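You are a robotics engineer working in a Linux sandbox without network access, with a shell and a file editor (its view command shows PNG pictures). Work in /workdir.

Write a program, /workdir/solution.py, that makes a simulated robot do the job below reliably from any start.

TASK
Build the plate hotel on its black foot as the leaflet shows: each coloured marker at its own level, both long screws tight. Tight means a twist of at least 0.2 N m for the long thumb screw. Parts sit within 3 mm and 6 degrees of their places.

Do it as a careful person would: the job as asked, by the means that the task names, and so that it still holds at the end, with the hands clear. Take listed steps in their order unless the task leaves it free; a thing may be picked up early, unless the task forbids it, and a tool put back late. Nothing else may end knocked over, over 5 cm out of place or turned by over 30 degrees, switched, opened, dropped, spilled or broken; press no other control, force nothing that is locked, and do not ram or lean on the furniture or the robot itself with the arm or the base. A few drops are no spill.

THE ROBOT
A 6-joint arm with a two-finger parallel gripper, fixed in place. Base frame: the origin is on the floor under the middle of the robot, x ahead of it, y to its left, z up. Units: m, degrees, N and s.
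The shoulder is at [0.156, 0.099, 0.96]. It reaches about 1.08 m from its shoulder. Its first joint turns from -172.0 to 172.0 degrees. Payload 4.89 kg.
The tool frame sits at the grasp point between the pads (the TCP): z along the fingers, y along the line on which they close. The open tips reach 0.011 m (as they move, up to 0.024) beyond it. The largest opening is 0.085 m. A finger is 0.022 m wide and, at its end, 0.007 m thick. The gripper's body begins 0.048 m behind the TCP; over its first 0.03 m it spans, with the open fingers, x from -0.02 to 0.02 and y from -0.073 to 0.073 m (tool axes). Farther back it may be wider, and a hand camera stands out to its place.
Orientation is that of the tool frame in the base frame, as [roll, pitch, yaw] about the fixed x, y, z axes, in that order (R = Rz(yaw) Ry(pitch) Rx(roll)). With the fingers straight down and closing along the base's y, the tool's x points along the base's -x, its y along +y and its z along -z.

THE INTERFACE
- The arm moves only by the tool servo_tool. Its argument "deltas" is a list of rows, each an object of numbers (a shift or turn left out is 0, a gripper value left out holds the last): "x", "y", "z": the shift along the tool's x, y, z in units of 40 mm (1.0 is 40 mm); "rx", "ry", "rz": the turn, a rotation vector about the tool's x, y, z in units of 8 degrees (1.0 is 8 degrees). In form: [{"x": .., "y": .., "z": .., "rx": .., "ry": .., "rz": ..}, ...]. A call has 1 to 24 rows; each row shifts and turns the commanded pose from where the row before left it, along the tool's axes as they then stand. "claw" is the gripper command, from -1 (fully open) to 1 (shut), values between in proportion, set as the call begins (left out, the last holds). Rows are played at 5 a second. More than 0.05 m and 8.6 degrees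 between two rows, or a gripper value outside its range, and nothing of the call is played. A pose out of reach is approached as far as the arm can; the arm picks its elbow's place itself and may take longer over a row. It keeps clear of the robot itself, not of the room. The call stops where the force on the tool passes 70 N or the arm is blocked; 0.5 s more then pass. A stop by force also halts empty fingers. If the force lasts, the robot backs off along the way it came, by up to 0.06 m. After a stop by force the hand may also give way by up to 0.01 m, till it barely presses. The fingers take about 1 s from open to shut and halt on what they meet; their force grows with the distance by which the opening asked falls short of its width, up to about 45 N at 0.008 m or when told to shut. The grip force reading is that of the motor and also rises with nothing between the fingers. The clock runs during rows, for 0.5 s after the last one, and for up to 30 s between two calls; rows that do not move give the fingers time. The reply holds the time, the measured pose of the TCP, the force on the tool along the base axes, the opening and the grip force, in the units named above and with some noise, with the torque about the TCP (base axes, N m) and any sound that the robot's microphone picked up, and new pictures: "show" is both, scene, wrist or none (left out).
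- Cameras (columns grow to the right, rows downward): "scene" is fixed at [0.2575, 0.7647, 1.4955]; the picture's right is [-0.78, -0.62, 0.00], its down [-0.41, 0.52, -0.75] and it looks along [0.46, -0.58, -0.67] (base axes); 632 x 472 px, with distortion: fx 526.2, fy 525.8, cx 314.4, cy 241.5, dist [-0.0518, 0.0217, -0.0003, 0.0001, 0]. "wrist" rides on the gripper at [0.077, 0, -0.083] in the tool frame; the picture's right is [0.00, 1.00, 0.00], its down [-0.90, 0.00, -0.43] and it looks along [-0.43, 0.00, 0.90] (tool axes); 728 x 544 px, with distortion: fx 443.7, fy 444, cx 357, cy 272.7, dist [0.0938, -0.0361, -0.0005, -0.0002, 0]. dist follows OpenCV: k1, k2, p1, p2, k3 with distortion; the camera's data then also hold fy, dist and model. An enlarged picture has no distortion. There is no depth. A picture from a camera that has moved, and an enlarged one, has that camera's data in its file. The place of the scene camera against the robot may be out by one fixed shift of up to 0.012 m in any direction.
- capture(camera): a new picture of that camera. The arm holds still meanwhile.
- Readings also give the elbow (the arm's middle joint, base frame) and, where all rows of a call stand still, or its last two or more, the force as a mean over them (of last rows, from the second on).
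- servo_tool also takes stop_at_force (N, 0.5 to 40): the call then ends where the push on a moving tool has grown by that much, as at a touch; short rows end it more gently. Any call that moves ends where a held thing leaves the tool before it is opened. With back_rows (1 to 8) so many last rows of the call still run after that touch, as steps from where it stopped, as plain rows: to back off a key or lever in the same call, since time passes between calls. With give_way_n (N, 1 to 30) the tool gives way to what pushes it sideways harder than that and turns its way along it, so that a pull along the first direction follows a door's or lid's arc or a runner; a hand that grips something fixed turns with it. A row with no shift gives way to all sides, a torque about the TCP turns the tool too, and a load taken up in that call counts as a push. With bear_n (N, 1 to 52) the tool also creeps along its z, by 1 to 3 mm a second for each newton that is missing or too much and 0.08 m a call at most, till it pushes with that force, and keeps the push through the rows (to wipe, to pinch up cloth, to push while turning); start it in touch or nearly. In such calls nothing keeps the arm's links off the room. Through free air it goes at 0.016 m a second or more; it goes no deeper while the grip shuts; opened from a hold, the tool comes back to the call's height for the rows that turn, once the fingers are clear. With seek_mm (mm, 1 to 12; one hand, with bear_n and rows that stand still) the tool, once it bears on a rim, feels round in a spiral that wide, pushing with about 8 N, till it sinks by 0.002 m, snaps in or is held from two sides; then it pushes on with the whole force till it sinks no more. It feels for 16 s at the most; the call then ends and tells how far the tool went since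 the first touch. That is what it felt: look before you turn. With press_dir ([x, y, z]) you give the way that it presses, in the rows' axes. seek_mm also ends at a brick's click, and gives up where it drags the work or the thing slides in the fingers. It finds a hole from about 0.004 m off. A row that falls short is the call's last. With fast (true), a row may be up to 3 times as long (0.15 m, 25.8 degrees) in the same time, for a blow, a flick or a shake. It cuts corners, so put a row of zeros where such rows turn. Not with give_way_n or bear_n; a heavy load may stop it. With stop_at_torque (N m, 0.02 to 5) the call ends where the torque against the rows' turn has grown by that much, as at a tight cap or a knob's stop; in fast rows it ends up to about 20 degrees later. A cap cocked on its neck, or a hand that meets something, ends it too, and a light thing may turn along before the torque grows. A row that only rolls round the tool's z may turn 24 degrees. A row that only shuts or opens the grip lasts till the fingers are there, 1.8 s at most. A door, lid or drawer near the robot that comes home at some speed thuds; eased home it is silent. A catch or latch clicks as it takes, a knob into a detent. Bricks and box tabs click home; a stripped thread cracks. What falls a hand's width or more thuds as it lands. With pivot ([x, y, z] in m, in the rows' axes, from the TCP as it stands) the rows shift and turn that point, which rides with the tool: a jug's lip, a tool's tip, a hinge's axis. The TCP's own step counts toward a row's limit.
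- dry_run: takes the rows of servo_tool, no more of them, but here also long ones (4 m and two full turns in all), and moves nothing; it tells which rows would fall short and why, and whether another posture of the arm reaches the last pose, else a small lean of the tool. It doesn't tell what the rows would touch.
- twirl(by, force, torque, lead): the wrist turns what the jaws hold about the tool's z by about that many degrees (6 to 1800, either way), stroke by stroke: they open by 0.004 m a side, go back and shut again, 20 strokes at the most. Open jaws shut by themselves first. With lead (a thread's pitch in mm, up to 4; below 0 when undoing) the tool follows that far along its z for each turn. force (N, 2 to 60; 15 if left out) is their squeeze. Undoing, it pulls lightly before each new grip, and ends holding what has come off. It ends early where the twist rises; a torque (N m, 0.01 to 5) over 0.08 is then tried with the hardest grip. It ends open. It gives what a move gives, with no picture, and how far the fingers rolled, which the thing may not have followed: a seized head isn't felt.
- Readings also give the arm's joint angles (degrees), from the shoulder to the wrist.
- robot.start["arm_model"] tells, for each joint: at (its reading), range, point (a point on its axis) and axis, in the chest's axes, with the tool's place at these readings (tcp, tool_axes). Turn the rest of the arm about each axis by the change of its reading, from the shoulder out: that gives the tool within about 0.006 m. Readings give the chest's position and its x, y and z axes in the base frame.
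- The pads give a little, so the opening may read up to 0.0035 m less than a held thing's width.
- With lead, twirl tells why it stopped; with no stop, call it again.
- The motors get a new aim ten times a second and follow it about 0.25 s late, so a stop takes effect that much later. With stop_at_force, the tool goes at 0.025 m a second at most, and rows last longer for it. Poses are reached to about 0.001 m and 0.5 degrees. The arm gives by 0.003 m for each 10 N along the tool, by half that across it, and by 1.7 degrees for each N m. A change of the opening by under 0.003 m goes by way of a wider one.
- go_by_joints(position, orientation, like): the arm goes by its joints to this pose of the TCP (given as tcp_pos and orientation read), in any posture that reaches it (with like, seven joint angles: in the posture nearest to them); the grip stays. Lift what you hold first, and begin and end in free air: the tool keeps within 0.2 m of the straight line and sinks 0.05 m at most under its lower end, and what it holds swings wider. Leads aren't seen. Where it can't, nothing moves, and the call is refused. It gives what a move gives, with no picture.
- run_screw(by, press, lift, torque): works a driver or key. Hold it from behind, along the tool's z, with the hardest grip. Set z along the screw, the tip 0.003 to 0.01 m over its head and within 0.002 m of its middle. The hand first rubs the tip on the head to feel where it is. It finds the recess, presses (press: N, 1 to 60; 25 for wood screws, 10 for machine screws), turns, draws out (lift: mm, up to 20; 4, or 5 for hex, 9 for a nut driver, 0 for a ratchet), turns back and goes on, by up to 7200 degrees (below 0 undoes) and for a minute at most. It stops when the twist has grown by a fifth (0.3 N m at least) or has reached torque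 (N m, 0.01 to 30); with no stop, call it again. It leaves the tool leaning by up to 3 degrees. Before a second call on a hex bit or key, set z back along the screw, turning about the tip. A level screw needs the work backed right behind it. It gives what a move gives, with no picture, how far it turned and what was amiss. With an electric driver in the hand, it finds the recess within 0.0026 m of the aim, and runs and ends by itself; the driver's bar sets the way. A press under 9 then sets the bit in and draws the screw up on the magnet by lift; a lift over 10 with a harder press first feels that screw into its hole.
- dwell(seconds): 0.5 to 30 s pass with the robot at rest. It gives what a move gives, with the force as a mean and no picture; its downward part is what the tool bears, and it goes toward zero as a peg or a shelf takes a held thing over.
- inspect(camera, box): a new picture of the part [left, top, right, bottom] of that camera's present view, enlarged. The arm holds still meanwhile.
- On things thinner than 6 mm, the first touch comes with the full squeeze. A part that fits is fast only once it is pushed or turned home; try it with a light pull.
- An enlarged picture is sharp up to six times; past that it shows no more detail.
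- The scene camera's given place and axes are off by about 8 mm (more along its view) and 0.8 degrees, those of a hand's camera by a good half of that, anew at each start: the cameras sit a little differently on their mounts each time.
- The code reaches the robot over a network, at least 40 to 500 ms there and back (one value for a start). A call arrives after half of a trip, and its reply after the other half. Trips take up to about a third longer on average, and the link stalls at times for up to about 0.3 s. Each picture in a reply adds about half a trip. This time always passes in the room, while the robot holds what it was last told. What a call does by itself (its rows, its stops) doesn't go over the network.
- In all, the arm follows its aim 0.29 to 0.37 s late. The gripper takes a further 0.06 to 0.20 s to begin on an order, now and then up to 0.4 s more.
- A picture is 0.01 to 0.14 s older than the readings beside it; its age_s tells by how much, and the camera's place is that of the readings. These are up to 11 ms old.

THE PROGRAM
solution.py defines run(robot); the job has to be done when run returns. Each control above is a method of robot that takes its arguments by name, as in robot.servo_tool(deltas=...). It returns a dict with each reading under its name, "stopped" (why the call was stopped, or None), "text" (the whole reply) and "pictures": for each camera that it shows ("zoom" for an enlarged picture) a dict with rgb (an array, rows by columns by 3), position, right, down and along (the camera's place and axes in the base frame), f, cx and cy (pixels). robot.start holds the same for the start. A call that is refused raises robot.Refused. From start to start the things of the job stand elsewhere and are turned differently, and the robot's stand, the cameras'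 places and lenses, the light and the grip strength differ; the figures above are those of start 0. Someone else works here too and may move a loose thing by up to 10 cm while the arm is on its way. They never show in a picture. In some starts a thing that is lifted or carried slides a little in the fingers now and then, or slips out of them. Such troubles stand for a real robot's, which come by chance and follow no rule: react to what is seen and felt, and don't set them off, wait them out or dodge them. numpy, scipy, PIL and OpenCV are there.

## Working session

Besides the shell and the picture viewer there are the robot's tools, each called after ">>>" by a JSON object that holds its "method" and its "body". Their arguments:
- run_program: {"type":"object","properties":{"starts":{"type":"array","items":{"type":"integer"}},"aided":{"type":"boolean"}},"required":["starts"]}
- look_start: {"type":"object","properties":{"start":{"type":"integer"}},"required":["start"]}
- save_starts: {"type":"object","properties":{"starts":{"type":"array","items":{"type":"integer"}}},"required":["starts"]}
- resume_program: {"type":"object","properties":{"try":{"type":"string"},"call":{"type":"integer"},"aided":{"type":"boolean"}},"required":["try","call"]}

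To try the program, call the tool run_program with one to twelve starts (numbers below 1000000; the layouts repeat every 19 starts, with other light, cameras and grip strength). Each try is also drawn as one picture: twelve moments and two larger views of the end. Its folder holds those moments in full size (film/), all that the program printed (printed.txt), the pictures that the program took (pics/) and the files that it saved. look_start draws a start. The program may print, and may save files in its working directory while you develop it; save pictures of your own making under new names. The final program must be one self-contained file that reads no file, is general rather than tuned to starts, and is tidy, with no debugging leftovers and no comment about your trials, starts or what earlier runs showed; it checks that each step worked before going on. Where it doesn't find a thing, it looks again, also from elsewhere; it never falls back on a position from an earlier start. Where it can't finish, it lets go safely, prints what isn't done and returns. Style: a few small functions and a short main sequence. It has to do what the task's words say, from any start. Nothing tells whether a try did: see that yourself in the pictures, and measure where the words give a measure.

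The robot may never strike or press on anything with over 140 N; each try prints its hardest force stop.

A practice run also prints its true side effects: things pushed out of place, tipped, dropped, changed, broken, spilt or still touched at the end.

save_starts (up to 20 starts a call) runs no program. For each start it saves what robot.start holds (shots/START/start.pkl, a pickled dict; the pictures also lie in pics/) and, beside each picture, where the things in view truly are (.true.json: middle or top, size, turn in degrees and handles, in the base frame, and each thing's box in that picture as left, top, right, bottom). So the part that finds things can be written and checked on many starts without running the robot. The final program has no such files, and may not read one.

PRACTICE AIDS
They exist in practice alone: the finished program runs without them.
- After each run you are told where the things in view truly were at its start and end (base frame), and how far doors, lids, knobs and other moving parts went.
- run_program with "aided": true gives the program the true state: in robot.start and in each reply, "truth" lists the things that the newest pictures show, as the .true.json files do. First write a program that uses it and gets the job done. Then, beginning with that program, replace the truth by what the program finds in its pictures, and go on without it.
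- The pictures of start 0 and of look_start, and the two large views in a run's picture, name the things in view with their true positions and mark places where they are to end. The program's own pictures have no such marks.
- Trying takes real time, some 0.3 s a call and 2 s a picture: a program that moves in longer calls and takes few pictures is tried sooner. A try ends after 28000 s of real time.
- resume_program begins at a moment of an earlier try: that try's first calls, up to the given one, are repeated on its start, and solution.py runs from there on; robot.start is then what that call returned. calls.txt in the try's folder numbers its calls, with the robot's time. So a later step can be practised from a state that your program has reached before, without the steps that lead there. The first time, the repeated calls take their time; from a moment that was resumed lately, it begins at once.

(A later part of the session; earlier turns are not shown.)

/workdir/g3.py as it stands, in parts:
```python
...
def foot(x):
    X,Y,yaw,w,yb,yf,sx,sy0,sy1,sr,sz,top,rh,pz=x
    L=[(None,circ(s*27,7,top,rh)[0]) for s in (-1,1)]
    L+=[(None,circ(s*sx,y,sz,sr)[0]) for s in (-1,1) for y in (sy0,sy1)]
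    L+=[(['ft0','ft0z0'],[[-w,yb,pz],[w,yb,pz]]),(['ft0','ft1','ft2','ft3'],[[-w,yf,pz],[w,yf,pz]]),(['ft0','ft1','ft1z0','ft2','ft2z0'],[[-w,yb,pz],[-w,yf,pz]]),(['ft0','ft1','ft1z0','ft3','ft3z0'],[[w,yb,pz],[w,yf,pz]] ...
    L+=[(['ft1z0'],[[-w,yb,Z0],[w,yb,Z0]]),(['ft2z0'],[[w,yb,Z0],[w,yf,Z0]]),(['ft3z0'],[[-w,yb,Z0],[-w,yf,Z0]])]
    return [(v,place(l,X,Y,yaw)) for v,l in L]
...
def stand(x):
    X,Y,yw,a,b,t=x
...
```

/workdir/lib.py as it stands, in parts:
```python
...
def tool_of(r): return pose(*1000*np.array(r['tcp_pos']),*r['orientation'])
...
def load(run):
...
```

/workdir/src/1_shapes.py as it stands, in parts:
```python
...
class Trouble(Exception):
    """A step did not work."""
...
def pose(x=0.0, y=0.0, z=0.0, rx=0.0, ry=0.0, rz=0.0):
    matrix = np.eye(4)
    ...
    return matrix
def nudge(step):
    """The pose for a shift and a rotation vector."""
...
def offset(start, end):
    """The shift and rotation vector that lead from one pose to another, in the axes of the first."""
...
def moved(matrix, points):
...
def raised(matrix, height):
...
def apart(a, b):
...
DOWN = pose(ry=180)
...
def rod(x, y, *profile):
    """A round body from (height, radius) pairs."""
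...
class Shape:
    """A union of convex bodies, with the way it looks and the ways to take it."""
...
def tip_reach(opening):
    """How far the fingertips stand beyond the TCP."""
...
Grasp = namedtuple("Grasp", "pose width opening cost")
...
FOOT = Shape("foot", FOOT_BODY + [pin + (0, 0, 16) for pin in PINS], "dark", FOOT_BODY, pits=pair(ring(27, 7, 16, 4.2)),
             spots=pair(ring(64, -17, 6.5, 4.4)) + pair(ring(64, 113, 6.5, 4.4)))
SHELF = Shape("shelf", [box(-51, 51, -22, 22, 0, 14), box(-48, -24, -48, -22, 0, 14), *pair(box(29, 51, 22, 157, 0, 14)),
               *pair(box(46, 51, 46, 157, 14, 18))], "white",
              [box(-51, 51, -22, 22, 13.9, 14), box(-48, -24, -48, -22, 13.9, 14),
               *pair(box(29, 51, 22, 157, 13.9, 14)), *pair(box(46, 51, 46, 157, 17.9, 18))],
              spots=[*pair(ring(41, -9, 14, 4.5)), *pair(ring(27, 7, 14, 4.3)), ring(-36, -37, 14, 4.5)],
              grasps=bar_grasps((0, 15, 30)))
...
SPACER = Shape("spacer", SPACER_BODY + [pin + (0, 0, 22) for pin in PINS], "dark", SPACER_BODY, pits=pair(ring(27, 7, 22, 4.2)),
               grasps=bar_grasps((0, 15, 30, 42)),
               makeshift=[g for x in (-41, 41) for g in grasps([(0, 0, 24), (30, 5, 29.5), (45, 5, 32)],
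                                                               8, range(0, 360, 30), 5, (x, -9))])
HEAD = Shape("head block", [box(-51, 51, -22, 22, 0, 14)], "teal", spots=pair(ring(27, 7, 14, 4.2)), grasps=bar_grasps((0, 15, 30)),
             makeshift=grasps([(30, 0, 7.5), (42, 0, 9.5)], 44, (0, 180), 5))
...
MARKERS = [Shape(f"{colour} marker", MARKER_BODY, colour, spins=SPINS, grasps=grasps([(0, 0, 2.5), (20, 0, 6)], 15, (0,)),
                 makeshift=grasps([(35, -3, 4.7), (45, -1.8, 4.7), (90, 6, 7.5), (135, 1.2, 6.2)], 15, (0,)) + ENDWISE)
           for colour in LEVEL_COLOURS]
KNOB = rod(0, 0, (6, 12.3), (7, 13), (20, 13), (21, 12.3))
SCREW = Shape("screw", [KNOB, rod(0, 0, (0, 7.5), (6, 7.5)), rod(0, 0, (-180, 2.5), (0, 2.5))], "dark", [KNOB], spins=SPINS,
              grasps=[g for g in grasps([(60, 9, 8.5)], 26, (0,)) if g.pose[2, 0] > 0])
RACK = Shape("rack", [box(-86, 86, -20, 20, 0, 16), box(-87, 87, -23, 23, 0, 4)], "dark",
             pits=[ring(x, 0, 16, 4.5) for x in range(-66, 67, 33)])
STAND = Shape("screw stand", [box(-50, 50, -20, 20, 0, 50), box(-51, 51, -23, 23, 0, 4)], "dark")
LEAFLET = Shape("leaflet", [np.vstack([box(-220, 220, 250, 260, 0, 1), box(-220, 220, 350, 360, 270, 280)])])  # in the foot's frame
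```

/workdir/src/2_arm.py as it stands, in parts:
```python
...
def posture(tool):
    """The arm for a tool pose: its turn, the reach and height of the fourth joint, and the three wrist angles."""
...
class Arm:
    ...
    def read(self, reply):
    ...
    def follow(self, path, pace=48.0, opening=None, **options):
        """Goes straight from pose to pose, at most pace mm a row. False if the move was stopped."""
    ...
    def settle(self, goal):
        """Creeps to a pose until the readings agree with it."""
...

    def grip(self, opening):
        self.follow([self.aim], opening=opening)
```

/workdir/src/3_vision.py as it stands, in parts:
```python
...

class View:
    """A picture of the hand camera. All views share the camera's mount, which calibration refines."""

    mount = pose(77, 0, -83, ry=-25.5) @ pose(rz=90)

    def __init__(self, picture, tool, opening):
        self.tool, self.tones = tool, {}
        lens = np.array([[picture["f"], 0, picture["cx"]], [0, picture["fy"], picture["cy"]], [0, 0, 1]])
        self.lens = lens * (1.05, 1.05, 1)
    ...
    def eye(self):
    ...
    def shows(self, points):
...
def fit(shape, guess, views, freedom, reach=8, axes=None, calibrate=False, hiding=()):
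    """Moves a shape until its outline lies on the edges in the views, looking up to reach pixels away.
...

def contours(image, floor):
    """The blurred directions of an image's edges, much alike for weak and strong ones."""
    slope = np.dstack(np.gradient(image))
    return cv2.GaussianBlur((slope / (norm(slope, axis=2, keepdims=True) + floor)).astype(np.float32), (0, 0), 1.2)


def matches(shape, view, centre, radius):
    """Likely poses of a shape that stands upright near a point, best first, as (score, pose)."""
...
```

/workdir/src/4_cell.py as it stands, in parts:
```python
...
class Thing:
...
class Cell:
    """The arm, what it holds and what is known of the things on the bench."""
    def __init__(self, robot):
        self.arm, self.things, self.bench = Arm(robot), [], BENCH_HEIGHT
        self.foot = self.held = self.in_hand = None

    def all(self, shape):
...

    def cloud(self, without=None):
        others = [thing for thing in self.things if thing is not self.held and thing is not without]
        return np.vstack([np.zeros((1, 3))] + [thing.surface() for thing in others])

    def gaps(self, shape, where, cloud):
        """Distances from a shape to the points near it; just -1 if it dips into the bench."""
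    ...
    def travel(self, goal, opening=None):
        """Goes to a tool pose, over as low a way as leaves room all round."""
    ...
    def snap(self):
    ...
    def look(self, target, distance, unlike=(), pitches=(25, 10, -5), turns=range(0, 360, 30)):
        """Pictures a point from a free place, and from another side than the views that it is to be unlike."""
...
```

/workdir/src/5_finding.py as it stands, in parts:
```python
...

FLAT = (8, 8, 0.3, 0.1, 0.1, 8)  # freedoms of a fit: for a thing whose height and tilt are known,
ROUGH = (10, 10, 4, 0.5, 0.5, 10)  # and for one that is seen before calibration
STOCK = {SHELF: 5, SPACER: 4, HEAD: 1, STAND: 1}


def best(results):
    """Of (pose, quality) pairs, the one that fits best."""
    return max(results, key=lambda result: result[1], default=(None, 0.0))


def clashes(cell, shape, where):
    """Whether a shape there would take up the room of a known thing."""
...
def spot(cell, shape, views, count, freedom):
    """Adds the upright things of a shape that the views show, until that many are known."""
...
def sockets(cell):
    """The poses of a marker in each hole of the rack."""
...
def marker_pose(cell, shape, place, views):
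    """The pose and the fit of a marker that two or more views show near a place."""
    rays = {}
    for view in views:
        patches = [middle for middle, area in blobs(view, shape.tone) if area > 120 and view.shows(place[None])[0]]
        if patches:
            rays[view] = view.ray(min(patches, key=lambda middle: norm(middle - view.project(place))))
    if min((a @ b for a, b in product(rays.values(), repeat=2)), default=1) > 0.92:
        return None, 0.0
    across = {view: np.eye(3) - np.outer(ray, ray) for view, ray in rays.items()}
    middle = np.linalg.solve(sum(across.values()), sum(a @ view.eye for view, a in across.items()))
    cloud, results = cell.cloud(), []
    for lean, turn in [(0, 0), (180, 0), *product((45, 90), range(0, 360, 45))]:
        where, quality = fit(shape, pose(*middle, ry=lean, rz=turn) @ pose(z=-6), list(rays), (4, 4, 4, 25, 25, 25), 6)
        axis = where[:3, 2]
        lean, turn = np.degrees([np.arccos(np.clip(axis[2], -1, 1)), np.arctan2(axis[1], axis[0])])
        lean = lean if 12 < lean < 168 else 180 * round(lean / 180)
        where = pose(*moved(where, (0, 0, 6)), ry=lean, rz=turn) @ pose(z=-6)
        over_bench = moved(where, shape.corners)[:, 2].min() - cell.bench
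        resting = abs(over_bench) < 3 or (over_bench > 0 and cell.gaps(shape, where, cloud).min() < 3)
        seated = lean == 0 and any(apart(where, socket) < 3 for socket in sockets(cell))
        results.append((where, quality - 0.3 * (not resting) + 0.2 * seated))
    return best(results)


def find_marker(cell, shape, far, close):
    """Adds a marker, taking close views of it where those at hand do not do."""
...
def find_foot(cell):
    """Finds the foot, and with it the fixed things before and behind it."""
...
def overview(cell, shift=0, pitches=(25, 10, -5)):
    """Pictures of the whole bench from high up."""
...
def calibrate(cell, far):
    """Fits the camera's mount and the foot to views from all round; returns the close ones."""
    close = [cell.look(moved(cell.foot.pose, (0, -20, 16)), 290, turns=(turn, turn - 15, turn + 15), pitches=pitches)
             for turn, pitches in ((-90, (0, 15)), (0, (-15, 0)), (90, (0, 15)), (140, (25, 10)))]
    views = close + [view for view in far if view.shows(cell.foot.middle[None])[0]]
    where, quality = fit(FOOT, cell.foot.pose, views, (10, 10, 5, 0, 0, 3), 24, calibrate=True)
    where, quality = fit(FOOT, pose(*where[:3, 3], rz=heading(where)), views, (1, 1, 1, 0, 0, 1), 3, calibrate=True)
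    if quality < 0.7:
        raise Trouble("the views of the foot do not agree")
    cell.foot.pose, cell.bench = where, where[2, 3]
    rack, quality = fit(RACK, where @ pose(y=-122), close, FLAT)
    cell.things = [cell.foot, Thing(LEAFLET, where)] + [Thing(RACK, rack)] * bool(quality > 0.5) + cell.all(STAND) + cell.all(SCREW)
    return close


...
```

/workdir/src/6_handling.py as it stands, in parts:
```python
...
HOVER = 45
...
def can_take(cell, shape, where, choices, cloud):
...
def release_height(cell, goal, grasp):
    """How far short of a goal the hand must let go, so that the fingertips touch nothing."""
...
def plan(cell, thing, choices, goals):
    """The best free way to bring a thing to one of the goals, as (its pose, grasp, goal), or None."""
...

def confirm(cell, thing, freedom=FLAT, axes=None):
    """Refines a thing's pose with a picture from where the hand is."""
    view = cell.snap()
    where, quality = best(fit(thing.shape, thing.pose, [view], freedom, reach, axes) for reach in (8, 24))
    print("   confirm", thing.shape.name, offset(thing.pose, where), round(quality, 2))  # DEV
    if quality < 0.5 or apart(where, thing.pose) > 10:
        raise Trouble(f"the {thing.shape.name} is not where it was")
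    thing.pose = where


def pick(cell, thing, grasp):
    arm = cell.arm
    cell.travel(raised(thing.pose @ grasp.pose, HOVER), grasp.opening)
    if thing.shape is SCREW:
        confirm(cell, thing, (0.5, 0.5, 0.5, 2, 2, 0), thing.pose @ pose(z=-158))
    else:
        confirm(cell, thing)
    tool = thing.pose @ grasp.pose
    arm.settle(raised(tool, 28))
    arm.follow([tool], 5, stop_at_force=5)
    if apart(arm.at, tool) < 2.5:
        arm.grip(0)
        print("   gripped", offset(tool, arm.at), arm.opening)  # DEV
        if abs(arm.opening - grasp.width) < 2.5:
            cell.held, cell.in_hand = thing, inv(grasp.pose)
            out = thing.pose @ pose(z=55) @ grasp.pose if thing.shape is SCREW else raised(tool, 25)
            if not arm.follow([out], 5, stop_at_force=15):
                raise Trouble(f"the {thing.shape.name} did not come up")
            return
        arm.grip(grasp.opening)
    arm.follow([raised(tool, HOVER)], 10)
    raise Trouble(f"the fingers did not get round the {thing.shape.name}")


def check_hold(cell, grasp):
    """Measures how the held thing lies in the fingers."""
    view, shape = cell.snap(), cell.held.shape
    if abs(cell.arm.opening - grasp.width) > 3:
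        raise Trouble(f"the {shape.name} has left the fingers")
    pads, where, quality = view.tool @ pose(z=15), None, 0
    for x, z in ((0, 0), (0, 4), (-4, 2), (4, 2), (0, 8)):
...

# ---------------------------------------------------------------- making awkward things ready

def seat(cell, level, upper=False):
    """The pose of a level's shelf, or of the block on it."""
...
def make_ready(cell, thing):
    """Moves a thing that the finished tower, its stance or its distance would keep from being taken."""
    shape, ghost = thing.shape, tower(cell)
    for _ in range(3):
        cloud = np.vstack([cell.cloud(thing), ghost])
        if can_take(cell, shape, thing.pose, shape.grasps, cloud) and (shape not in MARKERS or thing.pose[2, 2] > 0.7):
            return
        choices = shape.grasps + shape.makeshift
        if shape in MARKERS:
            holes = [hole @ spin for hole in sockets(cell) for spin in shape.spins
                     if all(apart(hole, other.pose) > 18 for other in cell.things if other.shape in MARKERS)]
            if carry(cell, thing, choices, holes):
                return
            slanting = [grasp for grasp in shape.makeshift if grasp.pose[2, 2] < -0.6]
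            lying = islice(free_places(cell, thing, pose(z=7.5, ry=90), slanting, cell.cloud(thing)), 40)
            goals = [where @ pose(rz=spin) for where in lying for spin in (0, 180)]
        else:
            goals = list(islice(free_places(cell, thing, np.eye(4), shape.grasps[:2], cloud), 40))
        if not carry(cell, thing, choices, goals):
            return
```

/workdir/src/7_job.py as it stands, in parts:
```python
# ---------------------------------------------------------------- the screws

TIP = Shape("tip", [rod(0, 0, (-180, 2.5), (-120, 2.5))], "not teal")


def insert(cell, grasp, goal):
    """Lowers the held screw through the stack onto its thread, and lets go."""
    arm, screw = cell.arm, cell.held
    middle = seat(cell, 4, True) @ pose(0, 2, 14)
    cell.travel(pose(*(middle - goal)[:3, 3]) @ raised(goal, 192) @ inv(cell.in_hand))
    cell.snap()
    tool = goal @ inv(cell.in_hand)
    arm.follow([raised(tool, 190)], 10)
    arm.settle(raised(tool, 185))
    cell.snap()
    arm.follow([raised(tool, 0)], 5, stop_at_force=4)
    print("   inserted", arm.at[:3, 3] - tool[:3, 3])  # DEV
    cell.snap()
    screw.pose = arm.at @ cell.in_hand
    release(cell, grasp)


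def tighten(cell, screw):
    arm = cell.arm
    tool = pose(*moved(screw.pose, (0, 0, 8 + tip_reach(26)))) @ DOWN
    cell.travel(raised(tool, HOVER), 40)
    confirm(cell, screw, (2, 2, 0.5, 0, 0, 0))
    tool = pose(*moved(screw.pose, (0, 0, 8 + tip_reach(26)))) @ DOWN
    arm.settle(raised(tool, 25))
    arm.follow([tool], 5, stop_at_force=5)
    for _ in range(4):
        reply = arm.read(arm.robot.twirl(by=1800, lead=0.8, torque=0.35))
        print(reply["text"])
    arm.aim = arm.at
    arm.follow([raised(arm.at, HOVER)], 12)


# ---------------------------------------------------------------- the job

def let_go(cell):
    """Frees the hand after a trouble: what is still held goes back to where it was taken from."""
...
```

View /workdir/v/m.png

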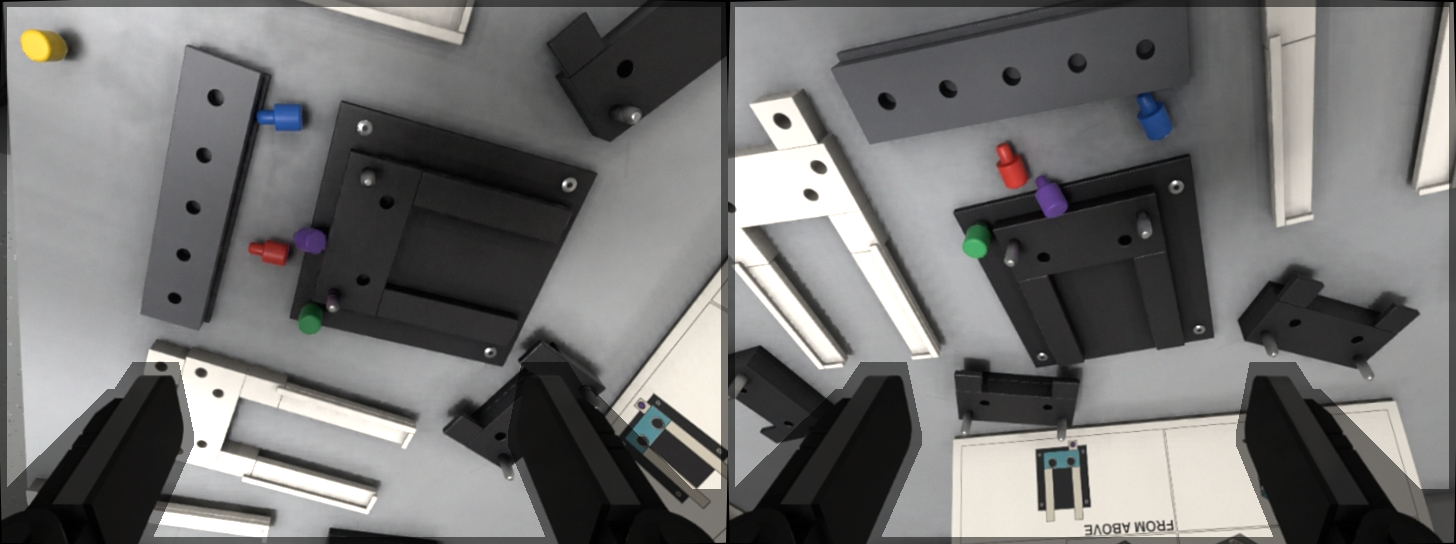

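```bash
cd /workdir && cat > t3.py <<'E'
from lib import *
np.set_printoptions(precision=2,suppress=True,linewidth=170)
log=pickle.load(open('runs/015_start5/log.pkl','rb'))
for a,b in ((100,131),(512,533)):
    prev=tool_of(log[a-1])
    for n in range(a,b):
        e=log[n]
        if e['call']!='servo_tool': continue
        T=np.eye(4)
        for r in e['kw']['deltas']: T=T@nudge(np.array([r.get(k,0) for k in 'x y z rx ry rz'.split()])*(40,40,40,8,8,8))
        now=tool_of(e)
        print(n+1,len(e['kw']['deltas']),'cmd',round(norm(T[:3,3]),1),'err change',offset(prev@T,now),'STOP' if e['stopped'] else '',[k for k in e['kw'] if k!='deltas'])
        prev=now
E
python3 t3.py
```

```text
101 1 cmd 0.0 err change [ 0.   0.  -0.1  0.   0.  -0. ]  ['show']
102 4 cmd 17.4 err change [-0.51  0.14 -0.65 -0.02 -0.03 -0.09]  []
103 1 cmd 1.4 err change [-0.27  0.04 -0.27  0.48 -0.03  0.27]  []
104 6 cmd 28.0 err change [ 1.02  0.08  0.7  -0.1  -0.   -0.  ]  ['stop_at_force']
105 1 cmd 0.0 err change [-0.   0.1 -0.   0.  -0.  -0. ]  ['claw']
106 6 cmd 25.0 err change [ 0.32 -1.05  0.11 -0.1  -0.    0.  ]  ['stop_at_force']
107 11 cmd 196.7 err change [-0.9  -1.1  -0.89 -0.18  0.04 -0.14]  []
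108 1 cmd 0.0 err change [-0.1  0.2  0.7 -0.   0.   0. ]  ['show']
109 2 cmd 6.6 err change [ 0.32  1.6   0.16  0.04 -0.12  0.24]  []
110 1 cmd 1.1 err change [ 0.42 -0.42 -0.43  0.04 -0.13 -0.13]  []
111 1 cmd 0.7 err change [-0.67  0.29 -0.14  0.14  0.27 -0.14]  []
112 10 cmd 28.1 err change [ 0.12 -0.65 -2.72 -0.16 -0.03  0.06]  ['stop_at_force']
113 1 cmd 0.0 err change [ 0.  0.  0.  0. -0. -0.]  ['claw']
114 4 cmd 45.0 err change [ 0.48  0.16  3.2   0.   -0.   -0.  ]  []
115 1 cmd 0.0 err change [ 0.   0.1  0.1  0.  -0.  -0. ]  ['show']
116 14 cmd 110.5 err change [ 0.29 -0.67  0.15  0.09 -0.05  0.12]  ['claw']
117 1 cmd 0.0 err change [ 0.02  0.1   0.1  -0.03 -0.   -0.09]  ['show']
118 4 cmd 17.0 err change [ 0.1   0.06 -0.8  -0.08  0.   -0.24]  []
119 1 cmd 1.1 err change [-0.33  0.12  0.32 -0.05  0.1  -0.14]  []
120 6 cmd 28.0 err change [-0.19 -0.11 -0.14 -0.    0.   -0.  ]  ['stop_at_force']
121 1 cmd 0.0 err change [ 0.05  0.11 -0.12  0.17 -0.    0.47]  ['claw']
122 6 cmd 25.0 err change [ 0.75 -0.07  1.32 -0.    0.1  -0.  ]  ['stop_at_force']
123 9 cmd 110.7 err change [ 0.17  0.06 -2.32 -0.18 -0.29 -0.02]  []
124 1 cmd 0.0 err change [-0.05  0.09  0.02 -0.   -0.   -0.  ]  ['show']
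125 2 cmd 5.6 err change [ 0.86 -0.14  0.19  0.29  0.22 -0.06]  []
126 1 cmd 1.1 err change [-1.15  0.26  0.46 -0.    0.11 -0.18]  []
127 1 cmd 1.3 err change [ 0.01 -0.33 -0.39 -0.   -0.39 -0.18]  []
128 6 cmd 17.4 err change [-1.03 -0.04 -1.71 -0.1  -0.09  0.38]  ['stop_at_force']
129 1 cmd 0.0 err change [-0. -0. -0. -0. -0. -0.]  ['claw']
130 4 cmd 45.0 err change [ 1.07  0.94  2.06  0.1  -0.   -0.  ]  []
131 1 cmd 0.0 err change [ 0.06  0.08  0.3  -0.    0.   -0.  ]  ['show']
513 1 cmd 1.8 err change [-0.16  0.1  -0.11 -0.04  0.06  0.06]  []
514 6 cmd 28.0 err change [-1.02  0.59  0.24 -0.01  0.   -0.05]  ['stop_at_force']
515 1 cmd 0.0 err change [ 0.09  0.   -0.05  0.    0.   -0.  ]  ['claw']
516 12 cmd 55.0 err change [ 0.53 -0.69 -0.56 -0.09 -0.    0.05]  ['stop_at_force']
517 20 cmd 440.4 err change [-1.16  2.98 -0.81  0.37  0.13 -0.18]  []
518 1 cmd 0.0 err change [ 0.07  0.1  -0.07  0.   -0.1  -0.  ]  ['show']
519 3 cmd 28.2 err change [ 0.02 -0.45  0.08 -0.09  0.    0.05]  []
520 1 cmd 5.0 err change [0.79 0.02 0.97 0.   0.1  0.  ]  []
521 1 cmd 1.7 err change [-0.21  0.14 -0.36  0.22  0.09 -0.12]  []
522 1 cmd 0.0 err change [-0.04  0.03  0.13 -0.09  0.    0.05]  ['show']
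523 24 cmd 120.0 err change [ 0.45 -1.06 -0.62 -0.46 -0.3   0.15]  ['stop_at_force']
524 13 cmd 65.0 err change [ 4.   -0.03 -2.67  0.09  0.1  -0.05] STOP ['stop_at_force']
525 1 cmd 0.0 err change [-0.  0. -0. -0.  0. -0.]  ['show']
526 1 cmd 0.0 err change [ 0.22 -0.21  0.77 -0.    0.   -0.  ]  ['claw']
527 4 cmd 45.0 err change [-0.11  0.8   0.42  0.   -0.1  -0.  ]  []
528 22 cmd 16.2 err change [-0.87 -0.91  0.43  0.1   0.33 -0.  ]  ['claw']
529 1 cmd 0.0 err change [ 0.1  0.   0.1 -0.   0.1 -0. ]  ['show']
530 4 cmd 20.0 err change [-0.08 -0.31 -1.06  0.   -0.   -0.  ]  []
531 1 cmd 1.0 err change [ 0.19  0.63 -0.22 -0.   -0.1  -0.  ]  []
532 1 cmd 0.7 err change [-0.21 -0.27  0.08 -0.   -0.1  -0.  ]  []
533 6 cmd 25.0 err change [ 0.54  0.8  -0.    0.    0.    0.  ]  ['stop_at_force']
```

```bash
cd /workdir && cp -r src src_v1 && python3 - <<'E'
import re
def sub(f,a,b,cnt=1):
    s=open(f).read(); assert s.count(a)>=1,(f,a); open(f,'w').write(s.replace(a,b))
sub('src/1_shapes.py','''RACK = Shape(''','''TIP = Shape("screw tip", [rod(0, 0, (-180, 2), (-179, 2.5), (-130, 2.5))], "dark")
RACK = Shape(''')
sub('src/2_arm.py','''    def grip(self, opening):''','''    def feel(self):
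        """Presses lightly down and feels round for a hole."""
        self.read(self.robot.servo_tool(deltas=[{}], bear_n=8, seek_mm=5, press_dir=(-self.at[2, :3]).tolist()))
        self.aim = self.at

    def grip(self, opening):''')
sub('src/3_vision.py','''def contours(image, floor):''','''def refit(shape, guess, views, freedom=FLAT, axes=None):
    """The best fit near a guess. An upright marker's stem is left out, as it may be in a hole."""
    hiding = [moved(guess, rod(0, 0, (-12, 6), (-3, 6)))] if shape in MARKERS and guess[2, 2] > 0.9 else ()
    return best(fit(shape, guess, views, freedom, reach, axes, hiding=hiding) for reach in (8, 24))


def best(results):
    """Of (pose, quality) pairs, the one that fits best."""
    return max(results, key=lambda result: result[1], default=(None, 0.0))


def contours(image, floor):''')
sub('src/3_vision.py','''class View:''','''FLAT = (8, 8, 0.3, 0.1, 0.1, 8)  # freedoms of a fit: for a thing whose height and tilt are known,
ROUGH = (10, 10, 4, 0.5, 0.5, 10)  # and for one that is seen before calibration


class View:''')
sub('src/5_finding.py','''FLAT = (8, 8, 0.3, 0.1, 0.1, 8)  # freedoms of a fit: for a thing whose height and tilt are known,
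ROUGH = (10, 10, 4, 0.5, 0.5, 10)  # and for one that is seen before calibration
''','')
sub('src/5_finding.py','''def best(results):
    """Of (pose, quality) pairs, the one that fits best."""
    return max(results, key=lambda result: result[1], default=(None, 0.0))


''','')
sub('src/5_finding.py','''        seated = lean == 0 and any(apart(where, socket) < 3 for socket in sockets(cell))
        results.append((where, quality - 0.3 * (not resting) + 0.2 * seated))
''','''        results.append((where, quality - 0.3 * (not resting)))
    for socket in sockets(cell):
        if norm(moved(socket, (0, 0, 7.5)) - middle) < 6:
            where, quality = refit(shape, socket, list(rays))
            results.append((where, quality + 0.15))
''')
s=open('src/5_finding.py').read()
i=s.index('    rack, quality = fit(RACK')
s=s[:i]+'''    cell.things[:2] = cell.foot, Thing(LEAFLET, where)
    return close


def find_rack(cell, views):
    """Adds the markers' rack, which stands before the foot."""
    place = moved(cell.foot.pose, (0, -120, 0))
    hits = [hit for view in views if view.shows(place[None])[0] for hit in matches(RACK, view, place, 130)]
    for _, guess in sorted(hits, key=lambda hit: -hit[0])[:1]:
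        where, quality = refit(RACK, guess, views)
        if quality > 0.5:
            cell.things.append(Thing(RACK, where))


def find_stand(cell, views, freedom):
    """Adds the screw stand, and takes both of its holes to hold a screw."""
    if not cell.all(STAND):
        spot(cell, STAND, views, 1, freedom)
        cell.things += [Thing(SCREW, stand.pose @ pose(x, 0, 185)) for stand in cell.all(STAND) for x in (-30, 30)]


def is_there(cell, shape, where):
    """Whether two close views show a shape at a pose."""
    target, views = moved(where, np.vstack(shape.seen).mean(0)), []
    for _ in range(2):
        views.append(cell.look(target, 300, views))
    found, quality = refit(shape, where, views, (2, 2, 2, 0.5, 0.5, 2))
    print("   is_there", shape.name, offset(where, found), round(quality, 2))  # DEV
    return quality > 0.5 and apart(found, where) < 8


def survey(cell, far=None, close=None):
    """Finds all loose things anew; looks from other places while any is missing."""
    far, close = far or overview(cell), close or []
    cell.things = [thing for thing in cell.things if thing.placed or thing.shape in (FOOT, LEAFLET)]
    for shift, pitches in ((0, None), (130, (-5, 10)), (-100, (40, 25))):
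        views = overview(cell, shift, pitches) if pitches else far
        find_stand(cell, views, FLAT)
        for shape, count in STOCK.items():
            spot(cell, shape, views, count, FLAT)
        if not cell.all(RACK):
            find_rack(cell, views + close)
        for shape in MARKERS:
            if not cell.all(shape):
                find_marker(cell, shape, views, close)
        missing = [shape.name for shape, count in [*STOCK.items(), (STAND, 1), *product(MARKERS, [1])]
                   if len(cell.all(shape)) < count]
        print("   survey: missing", missing)  # DEV
        if not missing:
            return
'''
s=s.replace('STOCK = {SHELF: 5, SPACER: 4, HEAD: 1, STAND: 1}','STOCK = {SHELF: 5, SPACER: 4, HEAD: 1}')
open('src/5_finding.py','w').write(s)
sub('src/4_cell.py','self.foot = self.held = self.in_hand = None','self.foot = self.held = self.grasp = self.in_hand = None')
sub('src/4_cell.py','''    def cloud(self''','''    def holding(self):
        return self.held is not None and abs(self.arm.opening - self.grasp.width) < 2.5

    def cloud(self''')

s=open('src/6_handling.py').read()
i=s.index('def confirm('); j=s.index('# ---------------------------------------------------------------- making awkward')
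s=s[:i]+'''def confirm(cell, thing, freedom=FLAT, axes=None):
    """Refines a thing's pose with a picture from where the hand is."""
    where, quality = refit(thing.shape, thing.pose, [cell.snap()], freedom, axes)
    print("   confirm", thing.shape.name, offset(thing.pose, where), round(quality, 2))  # DEV
    if quality < 0.45 or apart(where, thing.pose) > 10:
        raise Trouble(f"the {thing.shape.name} is not where it should be")
    thing.pose = where


def pick(cell, thing, grasp):
    """Takes a thing and lifts it clear of what it stood on or in."""
    arm, in_stand = cell.arm, thing.shape is SCREW and thing.pose[2, 2] > 0.9
    cell.travel(raised(thing.pose @ grasp.pose, HOVER), grasp.opening)
    if in_stand:
        confirm(cell, thing, (0.5, 0.5, 0.5, 2, 2, 0), thing.pose @ pose(z=-158))
    else:
        confirm(cell, thing)
    tool = thing.pose @ grasp.pose
    arm.settle(raised(tool, 28))
    arm.follow([tool], 5, stop_at_force=5)
    if apart(arm.at, tool) < 3:
        x, _, z = offset(arm.at, tool)[:3]
        cell.held, cell.grasp, cell.in_hand = thing, grasp, pose(x, 0, z) @ inv(grasp.pose)
        arm.grip(0)
        print("   gripped", offset(tool, arm.at), arm.opening)  # DEV
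        if cell.holding():
            out = thing.pose @ pose(z=55) @ grasp.pose if in_stand else raised(tool, 25)
            if not arm.follow([out], 5, stop_at_force=15):
                raise Trouble(f"the {thing.shape.name} did not come up")
            return
    release(cell, grasp.opening)
    raise Trouble(f"the fingers did not get round the {thing.shape.name}")


def hold_view(cell):
    """A picture of the held thing, and upright axes between the pads with y across them."""
    view = cell.snap()
    if not cell.holding():
        raise Trouble(f"the {cell.held.shape.name} has left the fingers")
    return view, pose(*moved(view.tool, (0, 0, 15)), rz=np.degrees(np.arctan2(-view.tool[0, 1], view.tool[1, 1])))


def check_hold(cell):
    """Measures how the held thing lies in the fingers."""
    (view, pads), where, quality = hold_view(cell), None, 0
    for x, z in ((0, 0), (0, -4), (0, -8), (-4, -2), (4, -2)):
        if quality < 0.75:
            guess = pads @ pose(x, 0, z) @ inv(pads) @ view.tool @ cell.in_hand
            where, quality = best([(where, quality), fit(cell.held.shape, guess, [view], (1, 0.6, 4, 1, 4, 1), 12, pads)])
    print("   hold", offset(pads, where @ inv(view.tool @ cell.in_hand) @ pads), round(quality, 2))  # DEV
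    if quality > 0.5:
        cell.in_hand = inv(view.tool) @ where


def release(cell, opening):
    cell.arm.grip(opening)
    cell.held = None
    cell.arm.follow([raised(cell.arm.aim, HOVER)], 12)


def put(cell, goal):
    """Lowers the held thing onto its goal until it is felt to sit, and lets go."""
    arm, thing = cell.arm, cell.held
    above = 25 if thing.shape is SHELF else 14
    short = release_height(cell, goal, cell.grasp)
    cell.travel(raised(goal, above + 10) @ inv(cell.in_hand))
    for _ in range(4):
        check_hold(cell)
        tool = goal @ inv(cell.in_hand)
        arm.settle(raised(tool, above))
        arm.follow([raised(tool, short or -3)], 3, stop_at_force=6)
        print("   put", thing.shape.name, (arm.at @ cell.in_hand)[:3, 3] - goal[:3, 3], round(short, 1))  # DEV
        if cell.holding() and arm.at[2, 3] - tool[2, 3] > short + 2.5:
            arm.feel()
            print("   felt", (arm.at @ cell.in_hand)[:3, 3] - goal[:3, 3])  # DEV
        if arm.at[2, 3] - tool[2, 3] < short + 2.5:
            thing.pose = goal
            release(cell, cell.grasp.opening)
            return confirm(cell, thing)
        arm.follow([raised(arm.at, tool[2, 3] + above + 10 - arm.at[2, 3])], 8)
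    raise Trouble(f"the {thing.shape.name} would not go down")


def carry(cell, thing, choices, goals):
    """Brings a thing to one of the goals. False if there is no free way."""
    way = plan(cell, thing, choices, goals)
    if way:
        thing.pose, grasp, goal = way
        print(f"[{len(LOG.log)}] t={LOG.log[-1].get('t')} carry", thing.shape.name, p6(thing.pose), "to", p6(goal), "cost", round(grasp.cost, 1), posture(thing.pose @ grasp.pose)[3:])  # DEV
        pick(cell, thing, grasp)
        (insert if thing.shape is SCREW else put)(cell, goal)
    return bool(way)


'''+s[j:]
s=s.replace('''        if can_take(cell, shape, thing.pose, shape.grasps, cloud) and (shape not in MARKERS or thing.pose[2, 2] > 0.7):
            return''','''        if (thing.pose[2, 2] > 0.7 and cell.gaps(shape, raised(thing.pose, 5), ghost).min() > 15
                and can_take(cell, shape, thing.pose, shape.grasps, cloud)):
            return''')
open('src/6_handling.py','w').write(s)

open('src/7_job.py','w').write('''# ---------------------------------------------------------------- the screws

THREAD = 6  # how far a screw that rests on its thread stands above its seat


def check_tip(cell, head):
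    """Measures where the held screw's tip hangs over the head block; returns how far the block seems shifted."""
    view, pads = hold_view(cell)
    swings = [pads @ pose(ry=swing) @ inv(pads) @ view.tool @ cell.in_hand for swing in (0, -1.5, 1.5, -3, 3)]
    where, quality = best(fit(TIP, guess, [view], (0, 0, 0, 1, 1, 0), 8, pads) for guess in swings)
    print("   tip", offset(view.tool @ cell.in_hand @ pose(z=-180), where @ pose(z=-180)), round(quality, 2))  # DEV
    if quality > 0.5:
        cell.in_hand = inv(view.tool) @ where
    hiding = [moved(screw, body) for screw in [where] + [other.pose for other in cell.all(SCREW) if other.placed]
              for body in (KNOB * 1.15, rod(0, 0, (-183, 4), (0, 4)))]
    seen, quality = fit(HEAD, head.pose, [view], (1, 1, 0, 0, 0, 0), 5, hiding=hiding)
    print("   head", offset(head.pose, seen), round(quality, 2))  # DEV
    return seen @ inv(head.pose) if quality > 0.6 else np.eye(4)


def insert(cell, goal):
    """Lowers the held screw through the stack onto its thread, and lets go."""
    arm, screw, head = cell.arm, cell.held, cell.all(HEAD)[0]
    over_middle = pose(*(head.middle - goal[:3, 3])[:2], 200 - THREAD) @ goal
    cell.travel(over_middle @ inv(cell.in_hand))
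    for x, y in ((0, 0), (0, 0), (1.5, 0), (-1.5, 0), (0, 1.5), (0, -1.5), (3, 0), (-3, 0)):
        tool = check_tip(cell, head) @ goal @ pose(x, y) @ inv(cell.in_hand)
        arm.follow([raised(tool, 196 - THREAD)], 10)
        arm.settle(raised(tool, 188 - THREAD))
        arm.follow([raised(tool, -5)], 5, stop_at_force=4)
        print("   inserted", arm.at[:3, 3] - tool[:3, 3])  # DEV
        if arm.at[2, 3] - tool[2, 3] < 11:
            screw.pose = goal
            release(cell, cell.grasp.opening)
            return confirm(cell, screw, (2, 2, 1, 0, 0, 0))
        if not arm.follow([raised(tool, 200 - THREAD)], 5, stop_at_force=15):
            break
        arm.follow([over_middle @ inv(cell.in_hand)], 10)
    raise Trouble("the screw would not go in")


def tighten(cell, hole):
    """Turns the screw in a hole down from above, until it takes the full twist and goes no further."""
    arm = cell.arm
    tool = pose(*moved(hole, (0, 0, THREAD + 4 + tip_reach(26)))) @ DOWN
    cell.travel(raised(tool, HOVER), 40)
    arm.settle(raised(tool, 25))
    arm.follow([tool], 5, stop_at_force=5)
    for _ in range(8):
        reply = arm.read(arm.robot.twirl(by=1800, lead=0.8, torque=0.35))
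        print("   twirl", reply["fingers rolled"], reply["strokes"], arm.at[:3, 3] - tool[:3, 3], reply["stopped"])  # DEV
        if reply["stopped"] and reply["fingers rolled"] < 90:
            break
    arm.aim = arm.at
    arm.follow([raised(arm.at, HOVER)], 12)
    w, q = refit(SCREW, hole, [cell.snap()], (0.3, 0.3, 4, 0, 0, 0)); print("   knob", offset(hole, w), round(q, 2))  # DEV


# ---------------------------------------------------------------- the job

def let_go(cell):
    """Frees the hand after a trouble: what is still held goes back to where it was taken from."""
    arm = cell.arm
    if cell.holding():
        tool = cell.held.pose @ inv(cell.in_hand)
        try:
            cell.travel(raised(tool, 55))
        except Trouble:
            tool = raised(arm.at, cell.bench - arm.at[2, 3])
        arm.follow([tool], 5, stop_at_force=6)
        if cell.holding():
            arm.grip(cell.grasp.opening)
    if cell.held:
        cell.held = None
        arm.follow([raised(arm.at, HOVER)], 12)


def recover(cell, shape, goal):
    """Takes stock after a trouble. Returns the thing at the goal, if one has got there all the same."""
    let_go(cell)
    survey(cell)
    if shape is SCREW:
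        cell.things = [thing for thing in cell.things
                       if thing.shape is not SCREW or thing.placed or is_there(cell, SCREW, thing.pose)]
    loose = [thing for thing in cell.all(shape) if apart(thing.pose, goal) > 10]
    if len(loose) < {**STOCK, SCREW: 2}.get(shape, 1) and is_there(cell, shape, goal):
        cell.things = [thing for thing in cell.things if thing.shape is not shape] + loose + [Thing(shape, goal)]
        return cell.things[-1]


def fetch(cell, shape, goal):
    """Brings the nearest loose thing of a shape to a goal, and returns it."""
    for thing in [thing for thing in cell.things if thing.shape.makeshift and not thing.placed]:
        make_ready(cell, thing)
    for thing in sorted(cell.all(shape), key=lambda thing: apart(thing.pose, goal)):
        if not thing.placed and carry(cell, thing, shape.grasps, [goal @ spin for spin in shape.spins]):
            return thing
    raise Trouble(f"no {shape.name} was found that can be taken")


def install(cell, shape, goal):
    """Puts a thing of a shape in its place in the hotel; after a trouble, looks round and tries again."""
    for attempt in range(8):
        try:
            thing = (attempt and recover(cell, shape, goal)) or fetch(cell, shape, goal)
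            thing.placed = True
            return thing
        except Trouble as trouble:
            print(f"Looking again: {trouble}.")
    raise Trouble(f"a {shape.name} could not be put in its place")


def get_bearings(cell):
    far = find_foot(cell) + overview(cell)
    find_stand(cell, far, ROUGH)
    survey(cell, far[-4:], calibrate(cell, far))
    for t in cell.things: print("  ", t.shape.name, p6(t.pose))  # DEV


def build(cell):
    get_bearings(cell)
    for level, marker in enumerate(MARKERS):
        shelf = install(cell, SHELF, seat(cell, level))
        install(cell, marker, shelf.pose @ pose(-36, -37, 14))
        block = install(cell, SPACER if level < 4 else HEAD, seat(cell, level, upper=True))
    for x in (-27, 27):
        hole = block.pose @ pose(x, 7, 14)
        install(cell, SCREW, raised(hole, THREAD))
        tighten(cell, hole)


def run(robot):
    cell = Cell(robot)
    try:
        build(cell)
        print("The plate hotel is built.")
    except (Trouble, robot.Refused) as trouble:
        let_go(cell)
        print(f"The plate hotel is not finished: {trouble}.")
''')
E
cat > devtail.py <<'E'


# ======== development logging (not part of the final program)
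import pickle as _pickle, time as _time, traceback as _tb
np.set_printoptions(precision=1, suppress=True, linewidth=170)
def p6(T): return np.r_[T[:3,3],Rotation.from_matrix(T[:3,:3]).as_euler('xyz',degrees=True)]
_CELL=[]
_init=Cell.__init__
def _i(s,r): _init(s,r); _CELL.append(s)
Cell.__init__=_i
def _state():
    if not _CELL: return None
    c=_CELL[-1]
    return dict(things=[(t.shape.name,t.pose.copy(),t.placed,t is c.held) for t in c.things],bench=c.bench,in_hand=c.in_hand,grasp=c.grasp and tuple(c.grasp))
class _Logged:
    def __init__(s, robot):
        s._r, s.start, s.Refused, s.log, s.notes = robot, robot.start, robot.Refused, [], []
    def __getattr__(s, name):
        def call(**kw):
            r = getattr(s._r, name)(**kw)
            e = {k: v for k, v in r.items() if k != 'pictures'}
            e['pics'] = {c: {k: v for k, v in p.items() if k != 'rgb'} for c, p in (r.get('pictures') or {}).items()}
            e.update(call=name, kw=kw, mount=View.mount.copy(), state=_state()); s.log.append(e)
            st=r.get('stopped')
            if st and name!='twirl' and 'changed by as much' not in st and 'it sank' not in st: print(f'   [{len(s.log)}] t={r.get("t")} STOP:', st.split(';')[0], r.get('tcp_pos'))
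            return r
        return call
def resume_from(run, call):
    """Patches the program to go on from a logged state."""
    global get_bearings, install
    e=_pickle.load(open(f'/workdir/runs/{run}/log.pkl','rb'))[call-1]
    shapes={s.name:s for s in [FOOT,SHELF,SPACER,HEAD,SCREW,RACK,STAND,LEAFLET,*MARKERS]}
    def get_bearings(c):
        View.mount=e['mount']; st=e['state']; c.bench=st['bench']; c.in_hand=st['in_hand']; c.grasp=st['grasp'] and Grasp(*st['grasp'])
        for n,T,p,h in st['things']:
            t=Thing(shapes[n],T); t.placed=p; c.things.append(t)
            if h: c.held=t
        c.foot=c.all(FOOT)[0]; c.snap()
    _install=install
    def install(c,shape,goal):
        for t in c.all(shape):
            if t.placed and apart(t.pose,goal)<10: return t
        return _install(c,shape,goal)
_run = run
def run(robot):
    global LOG
    LOG = _Logged(robot); t0 = _time.time()
    try: _run(LOG)
    except Exception: print(_tb.format_exc())
    finally:
        _pickle.dump(LOG.log, open('log.pkl', 'wb')); print('.'*600+'\n'*3+'calls', len(LOG.log), 'sim', LOG.log[-1].get('t'), 'real', round(_time.time() - t0), 'cpu', round(_time.process_time()))
E
sed -i "s/print('.'\*600+'\\\\n'\*3+'calls'/print('calls'/" devtail.py; tail -2 devtail.py
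cat > build.sh <<'E'
#!/bin/bash
cd /workdir; cat src/[0-9]_*.py $1 devtail.py $2 > solution.py; python3 -c "import ast;ast.parse(open('/workdir/solution.py').read())"; python3 -m pyflakes solution.py 2>/dev/null
E
./build.sh; python3 -c "import pyflakes" ; python3 -c "
import pickle
log=pickle.load(open('runs/015_start5/log.pkl','rb'))
e=[e for e in log if e['call']=='twirl'][1]
print({k:v for k,v in e.items() if k not in ('mount',)})"
```

```text
    finally:
        _pickle.dump(LOG.log, open('log.pkl', 'wb')); print('calls', len(LOG.log), 'sim', LOG.log[-1].get('t'), 'real', round(_time.time() - t0), 'cpu', round(_time.process_time()))
{'stopped': 'the twist at the wrist rose to the torque asked for', 'text': 't: 1364.5\ntcp_pos: [0.7767, 0.0273, 0.9632]\norientation: [179.5, 0.0, 127.9]\nft_force: [0.1, 0.1, 0.2]\nmean force: [0.1, 0.11, -0.16]\nwrist_torque: [-0.03, 0.01, 0.03]\nopening: 0.0395\nfinger_force: 0.0\njoint angles: [-8.7, 32.4, 0.0, 74.5, 107.3, 89.6, 43.4]\nelbow: [0.2877, -0.0274, 1.3184]\nchest position: [0.0, 0.0001, 0.9598]\nchest axes: [[1.0, 0.0, 0.0], [0.0, 1.0, 0.0], [0.0, 0.0, 1.0]]\nfingers rolled: 742.0\nstrokes: 8\nstopped: the twist at the wrist rose to the torque asked for', 't': 1364.5, 'tcp_pos': [0.7767, 0.0273, 0.9632], 'orientation': [179.5, 0.0, 127.9], 'ft_force': [0.1, 0.1, 0.2], 'mean force': [0.1, 0.11, -0.16], 'wrist_torque': [-0.03, 0.01, 0.03], 'opening': 0.0395, 'finger_force': 0.0, 'joint angles': [-8.7, 32.4, 0.0, 74.5, 107.3, 89.6, 43.4], 'elbow': [0.2877, -0.0274, 1.3184], 'chest position': [0.0, 0.0001, 0.9598], 'chest axes': [[1.0, 0.0, 0.0], [0.0, 1.0, 0.0], [0.0, 0.0, 1.0]], 'fingers rolled': 742.0, 'strokes': 8, 'pics': {}, 'call': 'twirl', 'kw': {'by': 1800, 'lead': 0.8, 'torque': 0.35}}Traceback (most recent call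 last):
  File "<string>", line 1, in <module>
    import pyflakes
ModuleNotFoundError: No module named 'pyflakes'
```

```bash
cd /workdir && python3 - <<'E'
s=open('src/7_job.py').read()
s=s.replace("if thing.shape.makeshift and not thing.placed]:","if thing.shape in (*STOCK, *MARKERS) and not thing.placed]:")
open('src/7_job.py','w').write(s)
E
./build.sh
```

```text
(no output)
```

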